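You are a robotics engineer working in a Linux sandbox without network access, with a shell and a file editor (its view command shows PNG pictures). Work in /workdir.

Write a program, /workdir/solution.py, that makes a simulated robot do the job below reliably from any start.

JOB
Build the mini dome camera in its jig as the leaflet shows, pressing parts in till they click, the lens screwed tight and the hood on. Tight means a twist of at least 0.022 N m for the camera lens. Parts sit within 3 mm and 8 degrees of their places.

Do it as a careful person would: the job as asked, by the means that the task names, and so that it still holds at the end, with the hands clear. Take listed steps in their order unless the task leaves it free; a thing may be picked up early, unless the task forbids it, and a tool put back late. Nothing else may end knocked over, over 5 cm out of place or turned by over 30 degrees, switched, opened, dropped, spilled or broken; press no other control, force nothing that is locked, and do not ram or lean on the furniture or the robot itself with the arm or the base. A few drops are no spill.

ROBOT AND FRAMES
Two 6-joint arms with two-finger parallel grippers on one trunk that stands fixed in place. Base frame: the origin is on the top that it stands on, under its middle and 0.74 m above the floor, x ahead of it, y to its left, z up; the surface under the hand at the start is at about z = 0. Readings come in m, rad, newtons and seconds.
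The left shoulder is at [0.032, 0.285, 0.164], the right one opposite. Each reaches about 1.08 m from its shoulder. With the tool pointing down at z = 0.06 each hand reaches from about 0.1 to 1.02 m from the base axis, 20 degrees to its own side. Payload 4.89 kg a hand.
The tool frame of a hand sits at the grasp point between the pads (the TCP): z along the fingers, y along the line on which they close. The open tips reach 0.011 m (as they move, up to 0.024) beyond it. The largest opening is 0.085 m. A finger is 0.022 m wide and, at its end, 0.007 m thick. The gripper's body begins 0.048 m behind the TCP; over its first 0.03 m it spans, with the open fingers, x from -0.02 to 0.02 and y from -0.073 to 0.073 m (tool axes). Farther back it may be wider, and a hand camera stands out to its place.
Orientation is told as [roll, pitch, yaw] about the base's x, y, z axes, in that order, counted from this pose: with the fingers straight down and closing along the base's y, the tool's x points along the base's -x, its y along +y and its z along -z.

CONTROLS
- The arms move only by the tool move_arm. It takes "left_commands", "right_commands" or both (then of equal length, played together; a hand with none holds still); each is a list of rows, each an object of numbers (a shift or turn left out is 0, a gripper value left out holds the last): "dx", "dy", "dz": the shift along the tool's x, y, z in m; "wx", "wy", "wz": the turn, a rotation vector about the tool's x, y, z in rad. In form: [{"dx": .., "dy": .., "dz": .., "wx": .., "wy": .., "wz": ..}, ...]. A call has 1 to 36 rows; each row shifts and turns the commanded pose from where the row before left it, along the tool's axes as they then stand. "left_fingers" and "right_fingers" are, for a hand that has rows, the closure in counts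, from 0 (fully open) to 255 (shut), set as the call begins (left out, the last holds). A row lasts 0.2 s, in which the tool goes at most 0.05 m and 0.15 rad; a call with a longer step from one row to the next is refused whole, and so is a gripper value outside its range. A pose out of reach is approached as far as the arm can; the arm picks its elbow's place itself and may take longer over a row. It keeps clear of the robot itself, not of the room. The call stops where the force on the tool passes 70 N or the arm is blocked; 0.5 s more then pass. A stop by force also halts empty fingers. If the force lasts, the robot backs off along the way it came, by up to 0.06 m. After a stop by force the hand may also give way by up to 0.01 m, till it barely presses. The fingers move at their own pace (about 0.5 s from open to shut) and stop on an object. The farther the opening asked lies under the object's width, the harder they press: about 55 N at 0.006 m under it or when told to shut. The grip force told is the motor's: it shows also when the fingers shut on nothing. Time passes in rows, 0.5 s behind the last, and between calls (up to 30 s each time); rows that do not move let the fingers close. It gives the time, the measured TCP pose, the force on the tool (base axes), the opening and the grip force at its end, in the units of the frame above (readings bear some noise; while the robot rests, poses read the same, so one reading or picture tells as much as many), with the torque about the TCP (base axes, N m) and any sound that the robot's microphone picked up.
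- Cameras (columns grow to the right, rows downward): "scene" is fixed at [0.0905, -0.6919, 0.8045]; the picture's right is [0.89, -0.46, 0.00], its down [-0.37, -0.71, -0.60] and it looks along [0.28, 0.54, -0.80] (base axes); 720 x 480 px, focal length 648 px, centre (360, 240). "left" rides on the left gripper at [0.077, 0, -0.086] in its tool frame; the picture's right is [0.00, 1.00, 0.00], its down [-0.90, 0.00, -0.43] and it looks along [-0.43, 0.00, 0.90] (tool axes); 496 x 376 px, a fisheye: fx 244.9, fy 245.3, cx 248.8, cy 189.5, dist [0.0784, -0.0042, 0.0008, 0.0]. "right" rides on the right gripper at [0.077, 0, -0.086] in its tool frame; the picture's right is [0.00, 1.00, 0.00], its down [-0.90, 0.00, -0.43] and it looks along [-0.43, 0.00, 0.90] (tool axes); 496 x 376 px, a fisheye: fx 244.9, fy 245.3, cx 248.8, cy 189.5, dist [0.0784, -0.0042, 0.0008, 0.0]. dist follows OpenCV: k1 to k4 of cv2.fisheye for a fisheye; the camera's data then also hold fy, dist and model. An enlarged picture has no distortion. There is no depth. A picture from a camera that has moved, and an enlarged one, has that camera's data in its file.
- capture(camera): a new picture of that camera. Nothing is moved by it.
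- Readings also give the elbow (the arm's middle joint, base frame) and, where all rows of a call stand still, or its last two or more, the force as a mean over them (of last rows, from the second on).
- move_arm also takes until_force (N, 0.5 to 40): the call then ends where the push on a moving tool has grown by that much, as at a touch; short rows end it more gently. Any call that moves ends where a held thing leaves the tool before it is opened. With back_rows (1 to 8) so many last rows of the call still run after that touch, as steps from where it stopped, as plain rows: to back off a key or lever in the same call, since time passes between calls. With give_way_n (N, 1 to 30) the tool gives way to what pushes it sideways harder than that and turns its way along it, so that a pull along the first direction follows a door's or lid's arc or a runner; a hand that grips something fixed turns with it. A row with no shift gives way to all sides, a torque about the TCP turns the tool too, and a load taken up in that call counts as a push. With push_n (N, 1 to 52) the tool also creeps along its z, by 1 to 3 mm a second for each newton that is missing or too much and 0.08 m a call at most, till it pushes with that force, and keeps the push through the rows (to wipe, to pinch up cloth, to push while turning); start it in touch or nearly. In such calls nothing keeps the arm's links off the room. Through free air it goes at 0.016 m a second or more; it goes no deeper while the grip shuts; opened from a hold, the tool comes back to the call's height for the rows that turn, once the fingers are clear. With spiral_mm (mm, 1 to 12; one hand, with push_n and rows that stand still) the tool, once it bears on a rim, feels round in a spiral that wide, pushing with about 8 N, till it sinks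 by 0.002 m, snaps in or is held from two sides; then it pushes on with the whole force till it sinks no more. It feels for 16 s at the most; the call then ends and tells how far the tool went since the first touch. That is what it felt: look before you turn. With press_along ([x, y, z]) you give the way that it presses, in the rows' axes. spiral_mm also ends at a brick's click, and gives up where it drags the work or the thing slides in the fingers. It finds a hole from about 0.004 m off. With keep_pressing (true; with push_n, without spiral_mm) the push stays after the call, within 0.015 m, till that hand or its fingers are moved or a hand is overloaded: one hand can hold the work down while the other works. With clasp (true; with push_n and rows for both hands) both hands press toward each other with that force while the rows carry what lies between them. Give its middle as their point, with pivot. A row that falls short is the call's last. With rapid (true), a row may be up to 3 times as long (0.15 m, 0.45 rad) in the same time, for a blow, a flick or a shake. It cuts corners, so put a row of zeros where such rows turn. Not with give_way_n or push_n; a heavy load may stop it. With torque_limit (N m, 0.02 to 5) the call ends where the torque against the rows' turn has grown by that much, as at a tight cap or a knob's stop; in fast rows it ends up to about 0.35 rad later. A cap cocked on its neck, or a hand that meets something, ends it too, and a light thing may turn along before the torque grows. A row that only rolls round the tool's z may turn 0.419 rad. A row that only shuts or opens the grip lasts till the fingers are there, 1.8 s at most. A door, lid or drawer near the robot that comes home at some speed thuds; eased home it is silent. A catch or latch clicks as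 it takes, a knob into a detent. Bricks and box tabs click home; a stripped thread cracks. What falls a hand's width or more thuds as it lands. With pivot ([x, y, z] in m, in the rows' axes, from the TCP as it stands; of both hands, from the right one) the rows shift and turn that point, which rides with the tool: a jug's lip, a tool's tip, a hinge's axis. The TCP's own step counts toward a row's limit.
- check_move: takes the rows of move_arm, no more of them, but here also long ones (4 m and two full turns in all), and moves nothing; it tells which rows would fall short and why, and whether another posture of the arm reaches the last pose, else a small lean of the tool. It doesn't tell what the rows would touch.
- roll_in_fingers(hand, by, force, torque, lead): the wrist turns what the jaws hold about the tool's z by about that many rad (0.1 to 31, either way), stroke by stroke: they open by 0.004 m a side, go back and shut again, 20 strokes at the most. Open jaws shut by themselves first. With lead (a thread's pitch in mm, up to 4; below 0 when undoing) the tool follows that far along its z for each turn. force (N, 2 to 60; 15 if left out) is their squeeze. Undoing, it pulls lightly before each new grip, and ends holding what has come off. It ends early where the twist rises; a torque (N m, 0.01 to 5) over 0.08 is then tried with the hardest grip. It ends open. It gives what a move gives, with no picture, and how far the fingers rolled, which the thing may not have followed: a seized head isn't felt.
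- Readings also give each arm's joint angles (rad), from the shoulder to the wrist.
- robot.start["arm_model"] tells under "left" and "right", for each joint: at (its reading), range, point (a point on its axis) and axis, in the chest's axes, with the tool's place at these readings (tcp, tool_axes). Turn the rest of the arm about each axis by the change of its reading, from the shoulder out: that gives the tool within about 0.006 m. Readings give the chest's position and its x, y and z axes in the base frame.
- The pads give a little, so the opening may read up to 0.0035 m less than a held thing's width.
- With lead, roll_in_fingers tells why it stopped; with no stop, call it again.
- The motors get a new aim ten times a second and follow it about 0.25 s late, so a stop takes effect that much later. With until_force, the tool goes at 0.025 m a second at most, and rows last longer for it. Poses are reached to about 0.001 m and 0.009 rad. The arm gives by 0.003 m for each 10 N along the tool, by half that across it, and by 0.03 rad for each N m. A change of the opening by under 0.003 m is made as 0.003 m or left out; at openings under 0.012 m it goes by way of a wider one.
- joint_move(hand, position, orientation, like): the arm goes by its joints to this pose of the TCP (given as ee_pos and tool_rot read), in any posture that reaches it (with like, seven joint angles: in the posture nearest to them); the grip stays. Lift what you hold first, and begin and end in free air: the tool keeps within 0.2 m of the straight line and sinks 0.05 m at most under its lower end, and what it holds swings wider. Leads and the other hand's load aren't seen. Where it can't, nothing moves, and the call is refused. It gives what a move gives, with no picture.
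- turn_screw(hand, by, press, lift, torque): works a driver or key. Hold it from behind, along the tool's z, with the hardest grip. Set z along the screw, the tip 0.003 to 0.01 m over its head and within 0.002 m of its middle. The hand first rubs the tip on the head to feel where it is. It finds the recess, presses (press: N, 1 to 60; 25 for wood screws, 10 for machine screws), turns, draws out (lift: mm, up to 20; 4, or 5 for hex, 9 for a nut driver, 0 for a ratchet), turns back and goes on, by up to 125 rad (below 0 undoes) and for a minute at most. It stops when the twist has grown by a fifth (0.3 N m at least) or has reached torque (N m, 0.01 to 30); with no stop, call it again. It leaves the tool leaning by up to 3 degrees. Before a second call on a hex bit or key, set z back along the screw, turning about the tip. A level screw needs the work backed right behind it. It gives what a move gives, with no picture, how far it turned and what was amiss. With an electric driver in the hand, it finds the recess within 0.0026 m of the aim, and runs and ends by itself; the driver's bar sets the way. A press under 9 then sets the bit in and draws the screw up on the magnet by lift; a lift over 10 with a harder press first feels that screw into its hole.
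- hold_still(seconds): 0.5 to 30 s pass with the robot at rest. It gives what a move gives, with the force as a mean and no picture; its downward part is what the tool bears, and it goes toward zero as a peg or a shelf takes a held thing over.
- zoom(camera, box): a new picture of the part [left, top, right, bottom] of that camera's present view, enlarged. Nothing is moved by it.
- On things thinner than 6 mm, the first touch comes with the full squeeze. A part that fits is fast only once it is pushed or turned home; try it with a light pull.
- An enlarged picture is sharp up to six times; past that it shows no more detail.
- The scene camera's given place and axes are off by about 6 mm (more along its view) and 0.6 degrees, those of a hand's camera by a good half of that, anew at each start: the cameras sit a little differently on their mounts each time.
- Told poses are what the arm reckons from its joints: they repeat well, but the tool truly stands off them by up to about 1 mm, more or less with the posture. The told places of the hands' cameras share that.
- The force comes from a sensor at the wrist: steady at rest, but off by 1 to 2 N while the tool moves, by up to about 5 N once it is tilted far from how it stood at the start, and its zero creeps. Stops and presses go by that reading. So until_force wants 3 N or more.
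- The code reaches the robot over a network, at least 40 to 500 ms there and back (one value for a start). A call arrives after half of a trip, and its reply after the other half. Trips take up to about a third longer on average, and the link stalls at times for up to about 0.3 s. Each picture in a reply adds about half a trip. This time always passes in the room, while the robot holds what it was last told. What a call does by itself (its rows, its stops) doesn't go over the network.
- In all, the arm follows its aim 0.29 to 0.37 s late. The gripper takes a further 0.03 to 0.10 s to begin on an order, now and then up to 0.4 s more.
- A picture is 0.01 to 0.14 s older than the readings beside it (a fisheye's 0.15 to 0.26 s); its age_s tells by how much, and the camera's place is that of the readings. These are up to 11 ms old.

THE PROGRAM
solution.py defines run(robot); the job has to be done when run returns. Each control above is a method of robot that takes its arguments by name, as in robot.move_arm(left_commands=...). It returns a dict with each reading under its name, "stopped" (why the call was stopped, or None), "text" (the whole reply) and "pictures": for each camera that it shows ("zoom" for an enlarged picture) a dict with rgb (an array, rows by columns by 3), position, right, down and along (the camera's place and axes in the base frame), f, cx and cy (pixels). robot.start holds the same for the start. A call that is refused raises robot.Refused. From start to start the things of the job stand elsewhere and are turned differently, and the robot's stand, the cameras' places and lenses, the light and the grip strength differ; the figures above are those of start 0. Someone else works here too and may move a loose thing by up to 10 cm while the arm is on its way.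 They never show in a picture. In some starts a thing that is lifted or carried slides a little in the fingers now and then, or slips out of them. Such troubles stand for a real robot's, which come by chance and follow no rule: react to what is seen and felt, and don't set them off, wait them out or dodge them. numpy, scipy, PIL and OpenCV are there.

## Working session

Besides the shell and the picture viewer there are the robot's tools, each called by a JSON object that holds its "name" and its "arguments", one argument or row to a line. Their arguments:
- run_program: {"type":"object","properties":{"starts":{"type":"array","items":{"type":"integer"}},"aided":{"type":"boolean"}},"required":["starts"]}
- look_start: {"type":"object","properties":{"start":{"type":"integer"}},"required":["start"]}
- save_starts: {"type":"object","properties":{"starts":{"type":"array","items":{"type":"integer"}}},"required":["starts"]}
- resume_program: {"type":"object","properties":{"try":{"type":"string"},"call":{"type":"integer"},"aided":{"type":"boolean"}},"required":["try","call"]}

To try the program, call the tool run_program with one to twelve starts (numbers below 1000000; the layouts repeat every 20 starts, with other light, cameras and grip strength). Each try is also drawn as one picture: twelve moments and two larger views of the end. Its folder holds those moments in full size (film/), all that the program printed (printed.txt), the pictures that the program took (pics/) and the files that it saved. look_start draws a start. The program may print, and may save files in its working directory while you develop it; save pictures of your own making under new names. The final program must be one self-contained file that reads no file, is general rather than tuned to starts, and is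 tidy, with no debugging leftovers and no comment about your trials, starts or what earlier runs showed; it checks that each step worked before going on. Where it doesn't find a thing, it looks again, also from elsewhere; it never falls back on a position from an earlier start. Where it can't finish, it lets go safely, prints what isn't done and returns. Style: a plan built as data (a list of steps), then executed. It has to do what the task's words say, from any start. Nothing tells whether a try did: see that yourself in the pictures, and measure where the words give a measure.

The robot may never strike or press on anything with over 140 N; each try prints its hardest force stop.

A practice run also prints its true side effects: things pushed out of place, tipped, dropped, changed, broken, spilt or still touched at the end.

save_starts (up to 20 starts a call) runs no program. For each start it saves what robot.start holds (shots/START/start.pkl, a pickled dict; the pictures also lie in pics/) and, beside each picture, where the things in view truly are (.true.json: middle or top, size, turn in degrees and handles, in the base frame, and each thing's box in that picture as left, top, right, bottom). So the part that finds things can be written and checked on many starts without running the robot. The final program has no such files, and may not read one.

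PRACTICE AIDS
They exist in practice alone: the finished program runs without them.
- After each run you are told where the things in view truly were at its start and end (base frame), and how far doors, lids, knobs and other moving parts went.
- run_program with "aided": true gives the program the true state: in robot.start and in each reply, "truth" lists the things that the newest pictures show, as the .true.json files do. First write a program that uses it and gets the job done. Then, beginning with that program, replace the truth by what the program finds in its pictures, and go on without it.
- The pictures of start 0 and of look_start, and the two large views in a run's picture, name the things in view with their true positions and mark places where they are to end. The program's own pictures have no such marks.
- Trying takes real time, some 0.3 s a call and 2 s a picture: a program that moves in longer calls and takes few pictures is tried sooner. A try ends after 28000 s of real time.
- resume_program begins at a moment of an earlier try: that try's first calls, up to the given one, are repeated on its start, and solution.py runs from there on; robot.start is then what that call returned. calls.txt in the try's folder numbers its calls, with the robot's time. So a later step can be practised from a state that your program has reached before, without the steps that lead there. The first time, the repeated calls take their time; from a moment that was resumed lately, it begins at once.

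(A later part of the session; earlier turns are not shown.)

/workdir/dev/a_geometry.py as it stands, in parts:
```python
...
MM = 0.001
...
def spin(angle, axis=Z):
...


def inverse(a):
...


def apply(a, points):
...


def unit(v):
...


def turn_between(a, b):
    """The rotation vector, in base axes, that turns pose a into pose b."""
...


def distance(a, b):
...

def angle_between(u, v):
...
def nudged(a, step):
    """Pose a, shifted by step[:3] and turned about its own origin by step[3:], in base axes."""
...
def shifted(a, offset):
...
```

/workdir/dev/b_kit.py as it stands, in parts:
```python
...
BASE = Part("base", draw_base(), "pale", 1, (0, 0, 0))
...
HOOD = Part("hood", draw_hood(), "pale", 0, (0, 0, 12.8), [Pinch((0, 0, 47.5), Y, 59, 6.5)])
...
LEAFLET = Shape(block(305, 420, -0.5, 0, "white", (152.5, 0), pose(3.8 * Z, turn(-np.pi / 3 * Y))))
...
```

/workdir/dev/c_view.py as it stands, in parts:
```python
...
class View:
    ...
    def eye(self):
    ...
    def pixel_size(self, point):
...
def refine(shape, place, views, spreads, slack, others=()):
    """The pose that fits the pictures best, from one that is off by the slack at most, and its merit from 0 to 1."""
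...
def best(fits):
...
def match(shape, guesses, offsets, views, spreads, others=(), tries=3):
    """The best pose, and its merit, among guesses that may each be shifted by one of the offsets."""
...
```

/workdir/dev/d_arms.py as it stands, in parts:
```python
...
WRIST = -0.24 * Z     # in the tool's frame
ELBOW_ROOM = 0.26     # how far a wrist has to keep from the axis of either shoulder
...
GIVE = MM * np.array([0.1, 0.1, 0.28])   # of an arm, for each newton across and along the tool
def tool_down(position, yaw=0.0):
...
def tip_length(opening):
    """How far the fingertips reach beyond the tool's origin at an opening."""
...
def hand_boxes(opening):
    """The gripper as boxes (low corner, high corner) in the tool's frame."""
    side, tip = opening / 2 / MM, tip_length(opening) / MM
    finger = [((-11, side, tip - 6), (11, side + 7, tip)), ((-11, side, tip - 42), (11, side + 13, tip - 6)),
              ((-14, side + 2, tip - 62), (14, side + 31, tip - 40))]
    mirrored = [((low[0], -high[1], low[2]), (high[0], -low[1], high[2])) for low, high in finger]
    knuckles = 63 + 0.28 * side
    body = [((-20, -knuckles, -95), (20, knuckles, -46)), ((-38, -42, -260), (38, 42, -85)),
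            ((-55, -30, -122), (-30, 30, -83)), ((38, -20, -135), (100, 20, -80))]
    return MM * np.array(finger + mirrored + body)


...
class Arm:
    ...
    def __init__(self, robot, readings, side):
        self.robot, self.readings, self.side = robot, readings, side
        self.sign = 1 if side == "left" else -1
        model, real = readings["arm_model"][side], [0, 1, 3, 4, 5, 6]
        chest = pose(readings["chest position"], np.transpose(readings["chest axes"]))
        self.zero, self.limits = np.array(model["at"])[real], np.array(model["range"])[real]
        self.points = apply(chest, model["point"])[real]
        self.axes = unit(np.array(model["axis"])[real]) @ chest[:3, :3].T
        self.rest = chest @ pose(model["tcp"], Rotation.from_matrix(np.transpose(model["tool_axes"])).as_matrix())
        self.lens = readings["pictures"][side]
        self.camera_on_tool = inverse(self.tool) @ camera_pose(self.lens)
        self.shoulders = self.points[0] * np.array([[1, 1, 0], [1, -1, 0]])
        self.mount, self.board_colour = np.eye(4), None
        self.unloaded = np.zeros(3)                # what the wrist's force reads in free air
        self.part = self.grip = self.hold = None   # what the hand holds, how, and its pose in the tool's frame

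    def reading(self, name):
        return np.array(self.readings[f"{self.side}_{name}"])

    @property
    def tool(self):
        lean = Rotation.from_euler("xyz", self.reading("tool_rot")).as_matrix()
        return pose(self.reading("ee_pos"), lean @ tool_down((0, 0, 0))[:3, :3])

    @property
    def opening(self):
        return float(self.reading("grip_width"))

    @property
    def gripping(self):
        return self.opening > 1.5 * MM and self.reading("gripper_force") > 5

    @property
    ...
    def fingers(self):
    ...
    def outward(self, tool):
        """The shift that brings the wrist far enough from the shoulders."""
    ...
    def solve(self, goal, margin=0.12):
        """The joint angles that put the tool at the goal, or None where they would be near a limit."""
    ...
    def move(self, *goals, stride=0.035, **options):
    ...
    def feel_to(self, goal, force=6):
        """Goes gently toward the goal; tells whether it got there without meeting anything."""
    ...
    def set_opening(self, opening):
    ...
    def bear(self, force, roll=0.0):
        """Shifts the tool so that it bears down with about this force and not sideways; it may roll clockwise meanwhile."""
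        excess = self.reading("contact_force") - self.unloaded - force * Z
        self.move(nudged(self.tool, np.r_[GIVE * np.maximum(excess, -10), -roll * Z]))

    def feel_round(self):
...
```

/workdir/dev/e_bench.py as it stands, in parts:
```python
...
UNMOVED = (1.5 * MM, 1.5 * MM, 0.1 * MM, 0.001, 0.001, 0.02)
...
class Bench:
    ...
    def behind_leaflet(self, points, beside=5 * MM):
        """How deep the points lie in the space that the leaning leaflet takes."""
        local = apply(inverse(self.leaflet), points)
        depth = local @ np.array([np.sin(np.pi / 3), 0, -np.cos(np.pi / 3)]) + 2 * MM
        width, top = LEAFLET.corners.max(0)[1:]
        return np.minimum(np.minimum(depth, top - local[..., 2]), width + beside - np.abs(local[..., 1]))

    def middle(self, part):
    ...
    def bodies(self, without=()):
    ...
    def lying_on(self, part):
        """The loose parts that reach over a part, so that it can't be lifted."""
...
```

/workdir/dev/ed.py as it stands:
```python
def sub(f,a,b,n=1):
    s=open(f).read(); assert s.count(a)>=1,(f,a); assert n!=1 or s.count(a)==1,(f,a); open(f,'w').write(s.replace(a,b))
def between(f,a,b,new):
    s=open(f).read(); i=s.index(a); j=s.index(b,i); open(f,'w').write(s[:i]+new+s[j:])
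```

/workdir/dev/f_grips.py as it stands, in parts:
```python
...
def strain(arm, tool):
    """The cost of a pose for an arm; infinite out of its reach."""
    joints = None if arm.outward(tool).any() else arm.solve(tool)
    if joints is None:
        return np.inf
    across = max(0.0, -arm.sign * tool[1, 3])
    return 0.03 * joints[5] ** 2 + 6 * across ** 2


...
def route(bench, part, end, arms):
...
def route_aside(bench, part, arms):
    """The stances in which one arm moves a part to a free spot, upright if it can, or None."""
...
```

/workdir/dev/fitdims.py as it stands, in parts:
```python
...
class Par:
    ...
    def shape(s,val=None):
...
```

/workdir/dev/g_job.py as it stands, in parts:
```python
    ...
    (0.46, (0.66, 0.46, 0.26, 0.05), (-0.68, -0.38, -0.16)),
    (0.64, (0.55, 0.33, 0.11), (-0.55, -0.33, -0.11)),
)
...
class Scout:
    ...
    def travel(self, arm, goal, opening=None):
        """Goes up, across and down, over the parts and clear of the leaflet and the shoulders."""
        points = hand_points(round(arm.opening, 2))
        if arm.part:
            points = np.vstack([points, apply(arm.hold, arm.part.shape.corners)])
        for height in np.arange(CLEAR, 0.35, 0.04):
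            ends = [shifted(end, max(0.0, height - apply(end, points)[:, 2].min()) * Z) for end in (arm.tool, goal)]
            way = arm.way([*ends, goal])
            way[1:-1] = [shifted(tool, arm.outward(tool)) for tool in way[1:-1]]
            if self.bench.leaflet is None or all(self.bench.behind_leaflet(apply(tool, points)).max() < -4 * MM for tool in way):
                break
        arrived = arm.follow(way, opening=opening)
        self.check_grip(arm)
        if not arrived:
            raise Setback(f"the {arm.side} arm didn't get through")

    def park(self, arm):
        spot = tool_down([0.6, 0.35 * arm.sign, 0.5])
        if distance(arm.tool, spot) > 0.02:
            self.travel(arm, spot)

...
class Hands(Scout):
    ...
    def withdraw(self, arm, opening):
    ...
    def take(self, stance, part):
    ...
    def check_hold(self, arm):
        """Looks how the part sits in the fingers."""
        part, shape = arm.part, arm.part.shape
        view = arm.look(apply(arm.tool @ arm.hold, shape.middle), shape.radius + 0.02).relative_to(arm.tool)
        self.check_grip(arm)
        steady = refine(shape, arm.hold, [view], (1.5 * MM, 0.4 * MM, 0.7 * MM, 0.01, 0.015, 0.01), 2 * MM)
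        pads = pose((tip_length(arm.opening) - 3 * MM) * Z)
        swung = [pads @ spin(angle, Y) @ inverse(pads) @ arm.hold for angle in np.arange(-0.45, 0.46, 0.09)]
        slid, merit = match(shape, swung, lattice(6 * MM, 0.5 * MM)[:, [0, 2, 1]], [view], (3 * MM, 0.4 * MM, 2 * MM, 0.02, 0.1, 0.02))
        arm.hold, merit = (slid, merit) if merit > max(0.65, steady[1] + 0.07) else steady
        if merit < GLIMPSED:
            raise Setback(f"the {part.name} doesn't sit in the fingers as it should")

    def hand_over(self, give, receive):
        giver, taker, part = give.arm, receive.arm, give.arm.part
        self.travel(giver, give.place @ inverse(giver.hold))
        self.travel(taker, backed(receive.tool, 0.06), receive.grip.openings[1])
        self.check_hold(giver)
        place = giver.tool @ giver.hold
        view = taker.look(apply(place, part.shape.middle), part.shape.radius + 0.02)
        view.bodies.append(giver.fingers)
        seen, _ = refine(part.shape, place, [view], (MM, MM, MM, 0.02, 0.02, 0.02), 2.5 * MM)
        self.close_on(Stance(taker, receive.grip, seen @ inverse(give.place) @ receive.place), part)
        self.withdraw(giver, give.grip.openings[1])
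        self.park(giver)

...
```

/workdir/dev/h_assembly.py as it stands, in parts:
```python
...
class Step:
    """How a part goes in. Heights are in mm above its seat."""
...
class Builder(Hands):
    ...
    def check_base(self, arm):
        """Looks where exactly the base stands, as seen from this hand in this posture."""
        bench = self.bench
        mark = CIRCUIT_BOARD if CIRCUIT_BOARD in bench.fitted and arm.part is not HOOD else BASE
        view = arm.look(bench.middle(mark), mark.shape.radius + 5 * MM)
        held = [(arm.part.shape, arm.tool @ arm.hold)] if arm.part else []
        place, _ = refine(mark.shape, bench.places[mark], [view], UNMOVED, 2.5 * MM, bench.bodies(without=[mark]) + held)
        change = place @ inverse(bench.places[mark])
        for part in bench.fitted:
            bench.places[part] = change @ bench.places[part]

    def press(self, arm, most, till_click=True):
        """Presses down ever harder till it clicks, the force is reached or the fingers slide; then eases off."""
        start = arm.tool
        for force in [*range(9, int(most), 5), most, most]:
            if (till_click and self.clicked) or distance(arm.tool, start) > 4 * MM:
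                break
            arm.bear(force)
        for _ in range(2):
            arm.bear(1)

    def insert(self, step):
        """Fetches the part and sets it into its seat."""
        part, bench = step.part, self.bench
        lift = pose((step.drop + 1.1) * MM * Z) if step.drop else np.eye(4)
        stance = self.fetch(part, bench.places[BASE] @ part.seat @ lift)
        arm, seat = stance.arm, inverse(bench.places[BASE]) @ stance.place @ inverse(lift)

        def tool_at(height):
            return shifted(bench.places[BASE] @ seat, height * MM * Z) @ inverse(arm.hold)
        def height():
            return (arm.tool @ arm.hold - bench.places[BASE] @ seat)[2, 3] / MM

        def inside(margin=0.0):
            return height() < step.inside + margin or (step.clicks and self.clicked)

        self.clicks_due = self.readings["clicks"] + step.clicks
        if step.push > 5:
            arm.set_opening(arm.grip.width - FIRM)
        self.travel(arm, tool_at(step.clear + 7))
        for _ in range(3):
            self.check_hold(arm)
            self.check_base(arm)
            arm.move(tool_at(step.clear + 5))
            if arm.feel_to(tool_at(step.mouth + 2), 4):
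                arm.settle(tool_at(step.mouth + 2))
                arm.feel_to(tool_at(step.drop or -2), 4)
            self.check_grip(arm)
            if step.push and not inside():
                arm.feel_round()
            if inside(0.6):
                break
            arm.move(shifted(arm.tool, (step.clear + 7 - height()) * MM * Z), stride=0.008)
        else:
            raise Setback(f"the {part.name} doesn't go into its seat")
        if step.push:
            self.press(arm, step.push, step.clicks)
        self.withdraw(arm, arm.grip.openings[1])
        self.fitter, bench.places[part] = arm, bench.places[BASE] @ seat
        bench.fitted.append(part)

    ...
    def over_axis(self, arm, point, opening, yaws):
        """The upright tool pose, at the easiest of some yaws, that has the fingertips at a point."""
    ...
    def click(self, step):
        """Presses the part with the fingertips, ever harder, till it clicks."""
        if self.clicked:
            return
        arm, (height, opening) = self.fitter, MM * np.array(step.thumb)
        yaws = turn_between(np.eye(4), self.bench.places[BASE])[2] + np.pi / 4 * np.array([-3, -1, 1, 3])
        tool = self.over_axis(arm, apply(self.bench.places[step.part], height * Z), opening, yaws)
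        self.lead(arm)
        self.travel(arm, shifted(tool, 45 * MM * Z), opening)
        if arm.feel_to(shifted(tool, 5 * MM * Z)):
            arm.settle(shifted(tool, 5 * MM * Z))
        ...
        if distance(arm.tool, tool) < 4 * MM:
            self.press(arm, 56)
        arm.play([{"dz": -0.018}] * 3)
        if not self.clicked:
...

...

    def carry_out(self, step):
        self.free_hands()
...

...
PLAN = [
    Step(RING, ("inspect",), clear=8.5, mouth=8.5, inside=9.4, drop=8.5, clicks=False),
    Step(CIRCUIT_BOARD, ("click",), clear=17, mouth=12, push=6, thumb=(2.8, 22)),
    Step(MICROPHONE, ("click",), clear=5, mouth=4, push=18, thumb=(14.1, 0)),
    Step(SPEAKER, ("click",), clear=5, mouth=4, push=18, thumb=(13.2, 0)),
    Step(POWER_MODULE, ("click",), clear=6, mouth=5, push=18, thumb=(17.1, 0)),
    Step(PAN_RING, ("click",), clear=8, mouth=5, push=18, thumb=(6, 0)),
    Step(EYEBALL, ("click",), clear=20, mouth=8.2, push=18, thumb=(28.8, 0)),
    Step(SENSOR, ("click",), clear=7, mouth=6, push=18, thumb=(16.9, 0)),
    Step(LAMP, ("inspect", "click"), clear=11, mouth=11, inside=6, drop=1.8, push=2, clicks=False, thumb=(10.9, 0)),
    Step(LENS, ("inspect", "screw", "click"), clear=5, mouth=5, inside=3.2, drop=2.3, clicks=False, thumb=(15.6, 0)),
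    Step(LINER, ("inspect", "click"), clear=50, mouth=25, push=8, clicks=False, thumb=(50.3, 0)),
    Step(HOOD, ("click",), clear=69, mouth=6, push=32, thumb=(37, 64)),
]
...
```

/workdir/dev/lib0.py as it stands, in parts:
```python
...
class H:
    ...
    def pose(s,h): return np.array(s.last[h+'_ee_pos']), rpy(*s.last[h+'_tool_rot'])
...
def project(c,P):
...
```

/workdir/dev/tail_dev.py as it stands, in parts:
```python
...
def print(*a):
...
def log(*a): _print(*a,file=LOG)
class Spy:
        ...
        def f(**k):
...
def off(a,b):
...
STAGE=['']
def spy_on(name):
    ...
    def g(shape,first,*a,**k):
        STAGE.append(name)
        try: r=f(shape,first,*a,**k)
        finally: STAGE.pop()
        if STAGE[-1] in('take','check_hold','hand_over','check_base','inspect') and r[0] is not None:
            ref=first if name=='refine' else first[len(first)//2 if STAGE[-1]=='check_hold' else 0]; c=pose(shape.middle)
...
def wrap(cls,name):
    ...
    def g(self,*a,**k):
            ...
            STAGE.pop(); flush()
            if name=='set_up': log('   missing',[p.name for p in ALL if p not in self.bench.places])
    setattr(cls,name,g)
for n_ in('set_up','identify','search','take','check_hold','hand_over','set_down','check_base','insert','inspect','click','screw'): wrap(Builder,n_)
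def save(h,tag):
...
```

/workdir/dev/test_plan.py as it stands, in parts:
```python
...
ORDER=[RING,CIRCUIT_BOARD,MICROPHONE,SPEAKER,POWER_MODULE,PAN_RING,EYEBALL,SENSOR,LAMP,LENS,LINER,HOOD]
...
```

```bash
cd /workdir/dev; python3 - <<'EOF'
from ed import *
# wall
sub('e_bench.py','''        """How deep the points lie in the space that the leaning leaflet takes."""''','''        """How deep the points lie in the space that the leaning leaflet and the wall behind it take."""''')
sub('e_bench.py','''        width, top = LEAFLET.corners.max(0)[1:]
        return np.minimum(np.minimum(depth, top - local[..., 2]), width + beside - np.abs(local[..., 1]))
''','''        back, width, top = LEAFLET.corners.max(0)
        depth = np.minimum(np.minimum(depth, top - local[..., 2]), width + beside - np.abs(local[..., 1]))
        return np.maximum(depth, local[..., 0] - back - 15 * MM)
''')
sub('d_arms.py','((-38, -42, -260), (38, 42, -85))','((-40, -42, -310), (40, 42, -85))')
sub('d_arms.py','''        self.unloaded = np.zeros(3) ''','''        self.blocked = []                          # tool poses that it didn't get to
        self.unloaded = np.zeros(3) ''')
sub('f_grips.py','''    joints = None if arm.outward(tool).any() else arm.solve(tool)
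    if joints is None:
        return np.inf
    across = max(0.0, -arm.sign * tool[1, 3])
    return 0.03 * joints[5] ** 2 + 6 * across ** 2
''','''    cramped = arm.outward(tool).any() or np.linalg.norm((tool[:3, 3] - arm.shoulders[1])[:2]) < ELBOW_ROOM + 0.03
    joints = None if cramped else arm.solve(tool)
    if joints is None:
        return np.inf
    across = max(0.0, -arm.sign * tool[1, 3])
    doubt = sum(max(0.0, 1 - np.linalg.norm(apply(tool, WRIST) - apply(before, WRIST)) / 0.2) for before in arm.blocked)
    return 0.03 * joints[5] ** 2 + 6 * across ** 2 + 4 * doubt
''')
sub('g_job.py','''        if not arrived:
''','''        if not arrived:
            arm.blocked.append(goal)
''')
sub('g_job.py','tool_down([0.6, 0.35 * arm.sign, 0.5])','tool_down([0.5, 0.36 * arm.sign, 0.6])')
sub('g_job.py','(0.64, (0.55, 0.33, 0.11)','(0.57, (0.55, 0.33, 0.11)')
# hold check
between('g_job.py','        pads = pose((tip_length','    def hand_over','''        pads = pose((tip_length(arm.opening) - 3 * MM) * Z)
        swung = [pads @ spin(angle, Y) @ inverse(pads) @ arm.hold for angle in np.arange(-0.45, 0.46, 0.09)]
        down = unit(-arm.tool[2, :3] * [1, 0, 1])
        slides = np.array([by * down + aside * np.cross(down, Y) for by in np.arange(-6, 10, 0.5) for aside in (-0.6, 0, 0.6)])
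        slid, merit = match(shape, swung, slides * MM, [view], (MM, 0.4 * MM, MM, 0.02, 0.1, 0.02))
        moved = view.project(apply(slid, shape.corners)) - view.project(apply(steady[0], shape.corners))
        shows = np.linalg.norm(moved, axis=1).max() * view.pixel_size(slid[:3, 3]) > MM
        arm.hold = slid if shows and merit > max(0.65, steady[1] + 0.07) else steady[0]

''')
sub('g_job.py','"""Looks how the part sits in the fingers."""','"""Looks how the part sits in the fingers: as it was taken, or plainly slid or swung."""')
# base yaw
sub('h_assembly.py','''        place, _ = refine(mark.shape, bench.places[mark], [view], UNMOVED, 2.5 * MM, bench.bodies(without=[mark]) + held)
''','''        fits = [refine(mark.shape, bench.places[mark] @ spin(yaw), [view], UNMOVED, 2.5 * MM, bench.bodies(without=[mark]) + held)
                for yaw in (0, -0.06, 0.06, -0.12, 0.12)]
        place, _ = best([(fits[0][0], 1.06 * fits[0][1]), *fits[1:]])
''')
between('h_assembly.py','    def press(','    def insert(','''    def press(self, arm, most, lowest, till_click=True):
        """Presses down ever harder till it clicks or the tool is as low, or the force as high, as it may be; then eases off."""
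        for _ in range(16):
            if (till_click and self.clicked) or arm.load[2] > most - 1.5 or arm.tool[2, 3] < lowest:
                break
            arm.bear(min(most, arm.load[2] + 6))
        for _ in range(4):
            if arm.load[2] > 4 or np.linalg.norm(arm.load[:2]) > 3:
                arm.bear(1)

''')
sub('h_assembly.py','self.press(arm, step.push, step.clicks)','self.press(arm, step.push, tool_at(-3)[2, 3], step.clicks)')
sub('h_assembly.py','self.press(arm, 56)','self.press(arm, 56, tool[2, 3] - 4 * MM)')
sub('d_arms.py','''        excess = self.reading("contact_force") - self.unloaded - force * Z
        self.move(nudged(self.tool, np.r_[GIVE * np.maximum(excess, -10), -roll * Z]))
''','''        self.move(nudged(self.tool, np.r_[GIVE * (self.load - force * Z), -roll * Z]))
''')
sub('d_arms.py','''    @property
    def twist(self):''','''    @property
    def load(self):
        return self.reading("contact_force") - self.unloaded

    @property
    def twist(self):''')
sub('h_assembly.py','''        self.travel(arm, tool_at(step.clear + 7))''','''        self.travel(arm, tool_at(step.clear + 12))''')
sub('h_assembly.py','''            arm.move(tool_at(step.clear + 5))
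''','''            arm.move(tool_at(step.clear + 10))
''')
sub('h_assembly.py','(step.clear + 7 - height())','(step.clear + 12 - height())')
sub('h_assembly.py','inside=6, drop=1.8, push=2,','inside=9, drop=1.8, push=4,')
sub('h_assembly.py','clear=8, mouth=5, push=18','clear=8, mouth=5, inside=3, push=18')
sub('h_assembly.py','clear=20, mouth=8.2, push=18','clear=20, mouth=8.2, inside=5, push=18')
sub('h_assembly.py','clear=7, mouth=6, push=18','clear=7, mouth=6, inside=4, push=18')
sub('h_assembly.py','mouth=25, push=8','mouth=25, inside=20, push=8')
sub('h_assembly.py','''    def carry_out(self, step):''','''    def square_up(self, _):
        """Sets the base straight in its jig, by closing the fingers loosely round its gland."""
        arm, board = self.fitter, self.bench.board
        yaws = turn_between(np.eye(4), board)[2] + np.array([0, np.pi])
        tool = self.over_axis(arm, self.bench.places[BASE][:3, 3] + board[:3, :3] @ [69 * MM, 0, 1.8 * MM], 10 * MM, yaws)
        self.travel(arm, shifted(tool, 20 * MM * Z), 32 * MM)
        arm.feel_to(tool)
        if distance(arm.tool, tool) < 2 * MM:
            for opening in (22, 16, 10):
                arm.set_opening(opening * MM)
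        self.withdraw(arm, 32 * MM)

    def carry_out(self, step):''')
sub('h_assembly.py','Step(HOOD, ("click",)','Step(HOOD, ("click", "square_up")')
sub('tail_dev.py',"'inspect','click','screw')","'inspect','click','screw','square_up')")
sub('tail_dev.py',"        if STAGE[-1] in('take','check_hold','hand_over','check_base','inspect')","        if STAGE[-1] in('take','check_hold','hand_over','inspect')")
sub('tail_dev.py',"        STAGE.append(name)\n        try: return f(self,*a,**k)","        STAGE.append(name); b0=self.bench.places.get(BASE)\n        try: return f(self,*a,**k)")
sub('tail_dev.py',"            if name=='set_up':","            if name=='check_base': log('   check_base',*off(b0,self.bench.places[BASE]))\n            if name=='set_up':")
EOF
python3 build.py tail_dev.py; python3 names.py; cat test_plan.py | cut -c1-240
```

```text
1894 lines
unused __getattr__
unused json
from tools import *
import os
ORDER=[RING,CIRCUIT_BOARD,MICROPHONE,SPEAKER,POWER_MODULE,PAN_RING,EYEBALL,SENSOR,LAMP,LENS,LINER,HOOD]
def bench_of(s):
    f=f'/tmp/bench{s}.pkl'
    if not os.path.exists(f):
        D=prep(s); S=[d['v'] for d in D if d['tag']=='survey']; b=Bench(); base,m=b.find_base(S)
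        b.places[BASE]=refine(BASE.shape,base,[d['v'] for d in D if d['tag']=='calib'],LEVEL,4*MM)[0]; b.find_fixtures(S)
        for p in ORDER:
            ds=[d for d in D if d['tag']==NAME[p]]
            t=(ds[-1] if ds else D[-1])['truth'][NAME[p]]
            b.places[p]=b.fit(p,[d['v'] for d in ds] if len(ds)>1 else S,np.array(t['centre']),True)[0]
        pickle.dump(({p.name:v for p,v in b.places.items()},b.board,b.leaflet,b.stands),open(f,'wb'))
    pl,bo,le,st=pickle.load(open(f,'rb')); b=Bench(); b.board,b.leaflet,b.stands=bo,le,st
    b.places={p:pl[p.name] for p in [BASE]+ORDER}
    for p in ORDER: b.places[p]=b.level_off(p,b.places[p])
    return b
def say(st):
    t=st.tool; g=st.grip
    return f"{st.arm.side[0]} w{g.width*1000:.0f} c{g.cost:.1f} t{np.degrees(angle_between(t[:3,2],-Z)):.0f}"
if __name__=='__main__':
  for s in map(int,sys.argv[1:]):
    b=bench_of(s); rd=pickle.load(open(f'../shots/{s%20}/start.pkl','rb')); arms=[Arm(None,rd,h) for h in('left','right')]
    out=f'{s}: '
    for p in ORDER:
        t0=time.time(); end=b.places[BASE]@p.seat@pose([0,0,0.0096*(p is RING)]); on=[o.name for o in b.lying_on(p)]
        r=route(b,p,end,arms)
        if not r or (p is CIRCUIT_BOARD and 0):
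            r0=route_aside(b,p,arms); out+=f" ASIDE({' > '.join(map(say,r0)) if r0 else 'NONE'}) "
            if r0: b.places[p]=r0[1].place; r=route(b,p,end,arms)
        for o in list(b.lying_on(p)):
            r0=route_aside(b,o,arms); out+=f" OFF({' > '.join(map(say,r0)) if r0 else 'NONE'}) "
            if r0: b.places[o]=r0[1].place; r=route(b,p,end,arms)
        out+=f"{p.name.split()[-1]}{on or ''} {time.time()-t0:.0f}s [{' > '.join(map(say,r)) if r else 'NONE'}] "
        b.places[p]=b.places[BASE]@p.seat; b.fitted.append(p)
    print(out,flush=True)
```

```bash
cd /workdir/dev; python3 - <<'EOF'
from ed import *
sub('test_plan.py',"f=f'/tmp/bench{s}.pkl'","f=f'/workdir/dev/bench{s}.pkl'")
s=open('test_plan.py').read(); i=s.index("    for p in ORDER:\n        t0=time.time(); end")
open('test_plan.py','w').write(s[:i]+'''    fmt=lambda r:' > '.join(map(say,r if len(r)==2 else r[::3]))+'*'*(len(r)>2) if r else 'NONE'
    for st in PLAN:
        p=st.part; t0=time.time(); end=b.places[BASE]@p.seat@pose([0,0,(st.drop+1.1)*MM*(st.drop>0)])
        for o in list(b.lying_on(p)):
            r0=route_aside(b,o,arms); out+=f" OFF({fmt(r0)}) "
            if r0: b.places[o]=r0[1].place
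        r=route(b,p,end,arms)
        if not r or angle_between(r[-1].tool[:3,2],-Z)>0.3:
            r0=route_aside(b,p,arms); out+=f" ASIDE({fmt(r0)}) "
            if r0: b.places[p]=r0[1].place; r=route(b,p,end,arms)
        if not r or len(r)>2 or r[0].grip.cost>0 or 't0 >' not in fmt(r) or out.endswith(') '): out+=f"{p.name.split()[-1]} {time.time()-t0:.0f}s [{fmt(r)}] "
        b.places[p]=b.places[BASE]@p.seat; b.fitted.append(p)
    print(out,flush=True)
''')
EOF
export OMP_NUM_THREADS=1 OPENBLAS_NUM_THREADS=1; (python3 test_plan.py 100 103 106 108 110 > /tmp/s1.txt 2>&1 &  python3 test_plan.py 111 112 116 117 118 > /tmp/s2.txt 2>&1; wait); cat /tmp/s1.txt /tmp/s2.txt | cut -c1-700
```

```text
100: board 1s [r w16 c0.5 t7 > r w16 c0.5 t7] microphone 3s [l w8 c0.9 t0 > r w8 c0.0 t0*] module 3s [l w18 c0.9 t0 > r w6 c0.0 t0*] ring 1s [r w32 c0.5 t0 > r w32 c0.5 t0]  ASIDE(r w54 c0.0 t30 > r w54 c0.0 t30) liner 2s [r w54 c0.0 t0 > r w54 c0.0 t0] 
103:  OFF(r w12 c0.0 t5 > r w12 c0.0 t0) ring 1s [l w5 c0.0 t22 > l w5 c0.0 t0]  ASIDE(r w14 c1.4 t0 > r w14 c1.4 t0) microphone 10s [l w8 c0.9 t0 > r w8 c0.0 t0*] module 2s [l w18 c0.9 t0 > r w6 c0.0 t0*] ring 1s [r w32 c0.5 t0 > r w32 c0.5 t0] liner 0s [r w54 c0.0 t7 > r w54 c0.0 t7] 
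106:  OFF(r w12 c0.0 t8 > r w12 c0.0 t0) ring 1s [l w5 c0.0 t22 > l w5 c0.0 t0] board 0s [r w16 c0.5 t7 > r w16 c0.5 t7]  ASIDE(l w14 c1.4 t0 > l w14 c1.4 t0) microphone 10s [l w8 c0.9 t0 > r w8 c0.0 t0*] module 2s [l w18 c0.9 t0 > r w6 c0.0 t0*] ring 1s [r w32 c0.5 t0 > r w32 c0.5 t0] 
108:  OFF(l w12 c0.0 t2 > l w12 c0.0 t0) ring 1s [l w5 c0.0 t22 > l w5 c0.0 t0] microphone 3s [l w8 c1.7 t15 > r w8 c0.4 t0*] module 2s [l w18 c0.9 t0 > r w6 c0.0 t0*] eyeball 0s [r w38 c0.0 t7 > r w38 c0.0 t7] ring 1s [r w32 c0.5 t0 > r w32 c0.5 t0] 
110: board 0s [r w16 c0.5 t7 > r w16 c0.5 t7]  ASIDE(l w14 c1.4 t0 > l w14 c1.4 t0) microphone 10s [l w8 c0.9 t0 > r w8 c0.0 t0*]  ASIDE(r w17 c1.5 t0 > r w17 c1.5 t0) module 4s [r w18 c0.9 t0 > l w6 c0.0 t0*] eyeball 0s [r w38 c0.0 t7 > r w38 c0.0 t7] ring 1s [r w32 c0.5 t0 > r w32 c0.5 t0]  ASIDE(r w54 c0.0 t30 > r w54 c0.0 t30) liner 1s [r w54 c0.0 t0 > r w54 c0.0 t0] 
111: microphone 3s [l w8 c0.9 t0 > r w8 c0.0 t0*] module 2s [l w18 c0.9 t0 > r w6 c0.0 t0*] ring 0s [r w46 c0.0 t12 > r w46 c0.0 t0]  ASIDE(r w38 c0.0 t30 > r w38 c0.0 t30) eyeball 1s [r w38 c0.0 t0 > r w38 c0.0 t0] ring 1s [r w32 c0.5 t0 > r w32 c0.5 t0] 
112: board 0s [r w16 c0.5 t7 > r w16 c0.5 t7] microphone 4s [r w8 c0.9 t0 > l w8 c0.0 t0*]  ASIDE(r w17 c2.7 t15 > r w17 c2.7 t15) module 2s [l w18 c0.9 t0 > r w6 c0.0 t0*]  ASIDE(r w54 c1.7 t30 > r w54 c1.7 t30) ring 0s [r w46 c0.0 t7 > r w46 c0.0 t7]  ASIDE(r w47 c0.5 t25 > r w47 c0.5 t45) eyeball 1s [r w38 c0.0 t7 > r w38 c0.0 t7] ring 1s [r w32 c0.5 t0 > r w32 c0.5 t0] 
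116:  OFF(l w12 c0.0 t8 > l w12 c0.0 t7) ring 1s [l w5 c0.0 t22 > l w5 c0.0 t0] board 0s [r w16 c0.5 t7 > r w16 c0.5 t7]  ASIDE(l w8 c0.0 t0 > l w8 c0.0 t0) microphone 7s [r w8 c0.9 t0 > l w8 c0.0 t0*] module 1s [l w18 c0.9 t25 > r w6 c0.0 t0*] ring 0s [r w46 c0.0 t11 > r w46 c0.0 t7] eyeball 1s [r w47 c1.7 t45 > l w38 c0.0 t0*] ring 1s [r w32 c0.5 t0 > r w32 c0.5 t0] 
117: board 0s [r w16 c0.5 t7 > r w16 c0.5 t7] microphone 2s [l w8 c0.9 t0 > r w8 c0.0 t0*] module 1s [r w18 c1.7 t15 > l w6 c0.4 t7*] ring 0s [r w46 c0.4 t15 > r w46 c0.4 t15] ring 1s [r w32 c0.5 t0 > r w32 c0.5 t0] 
118: board 0s [r w12 c0.0 t8 > r w12 c0.0 t0] microphone 5s [l w8 c0.9 t0 > r w8 c0.0 t0*] module 1s [l w18 c0.9 t0 > r w6 c0.0 t0*]  ASIDE(r w46 c0.0 t30 > r w46 c0.0 t30) ring 0s [r w46 c0.0 t0 > r w46 c0.0 t0] ring 1s [r w32 c0.5 t0 > r w32 c0.5 t0] 
```

```bash
cd /workdir; ls dev; wc -l dev/[a-h]_*.py solution.py; ls runs | tail -8; cat dev/resume.txt 2>/dev/null
```

```text
a_geometry.py
b_kit.py
bench100.pkl
bench103.pkl
bench106.pkl
bench108.pkl
bench110.pkl
bench111.pkl
bench112.pkl
bench116.pkl
bench117.pkl
bench118.pkl
build.py
c_view.py
d_arms.py
data.py
e_bench.py
ed.py
exp.py
exp_lib.py
f_grips.py
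fit9.pkl
fit_all.py
fit_base.py
fitdims.py
g_job.py
h_assembly.py
lg.py
lib0.py
meas.py
meas2.py
mounts006.pkl
mounts008.pkl
names.py
ov.py
poses008.pkl
r.py
resume.txt
tail_collect.py
tail_dev.py
tail_reach.py
test_cal.py
test_plan.py
test_survey.py
tools.py
tz.py
   197 dev/a_geometry.py
   148 dev/b_kit.py
   270 dev/c_view.py
   210 dev/d_arms.py
   204 dev/e_bench.py
   217 dev/f_grips.py
   293 dev/g_job.py
   232 dev/h_assembly.py
  1894 solution.py
  3665 total
026_start203
026_start205
027_start0
028_start200
028_start212
028_start216
028_start221
028_start222
/workdir/runs/012_start5/ck_held_lens.pkl
```

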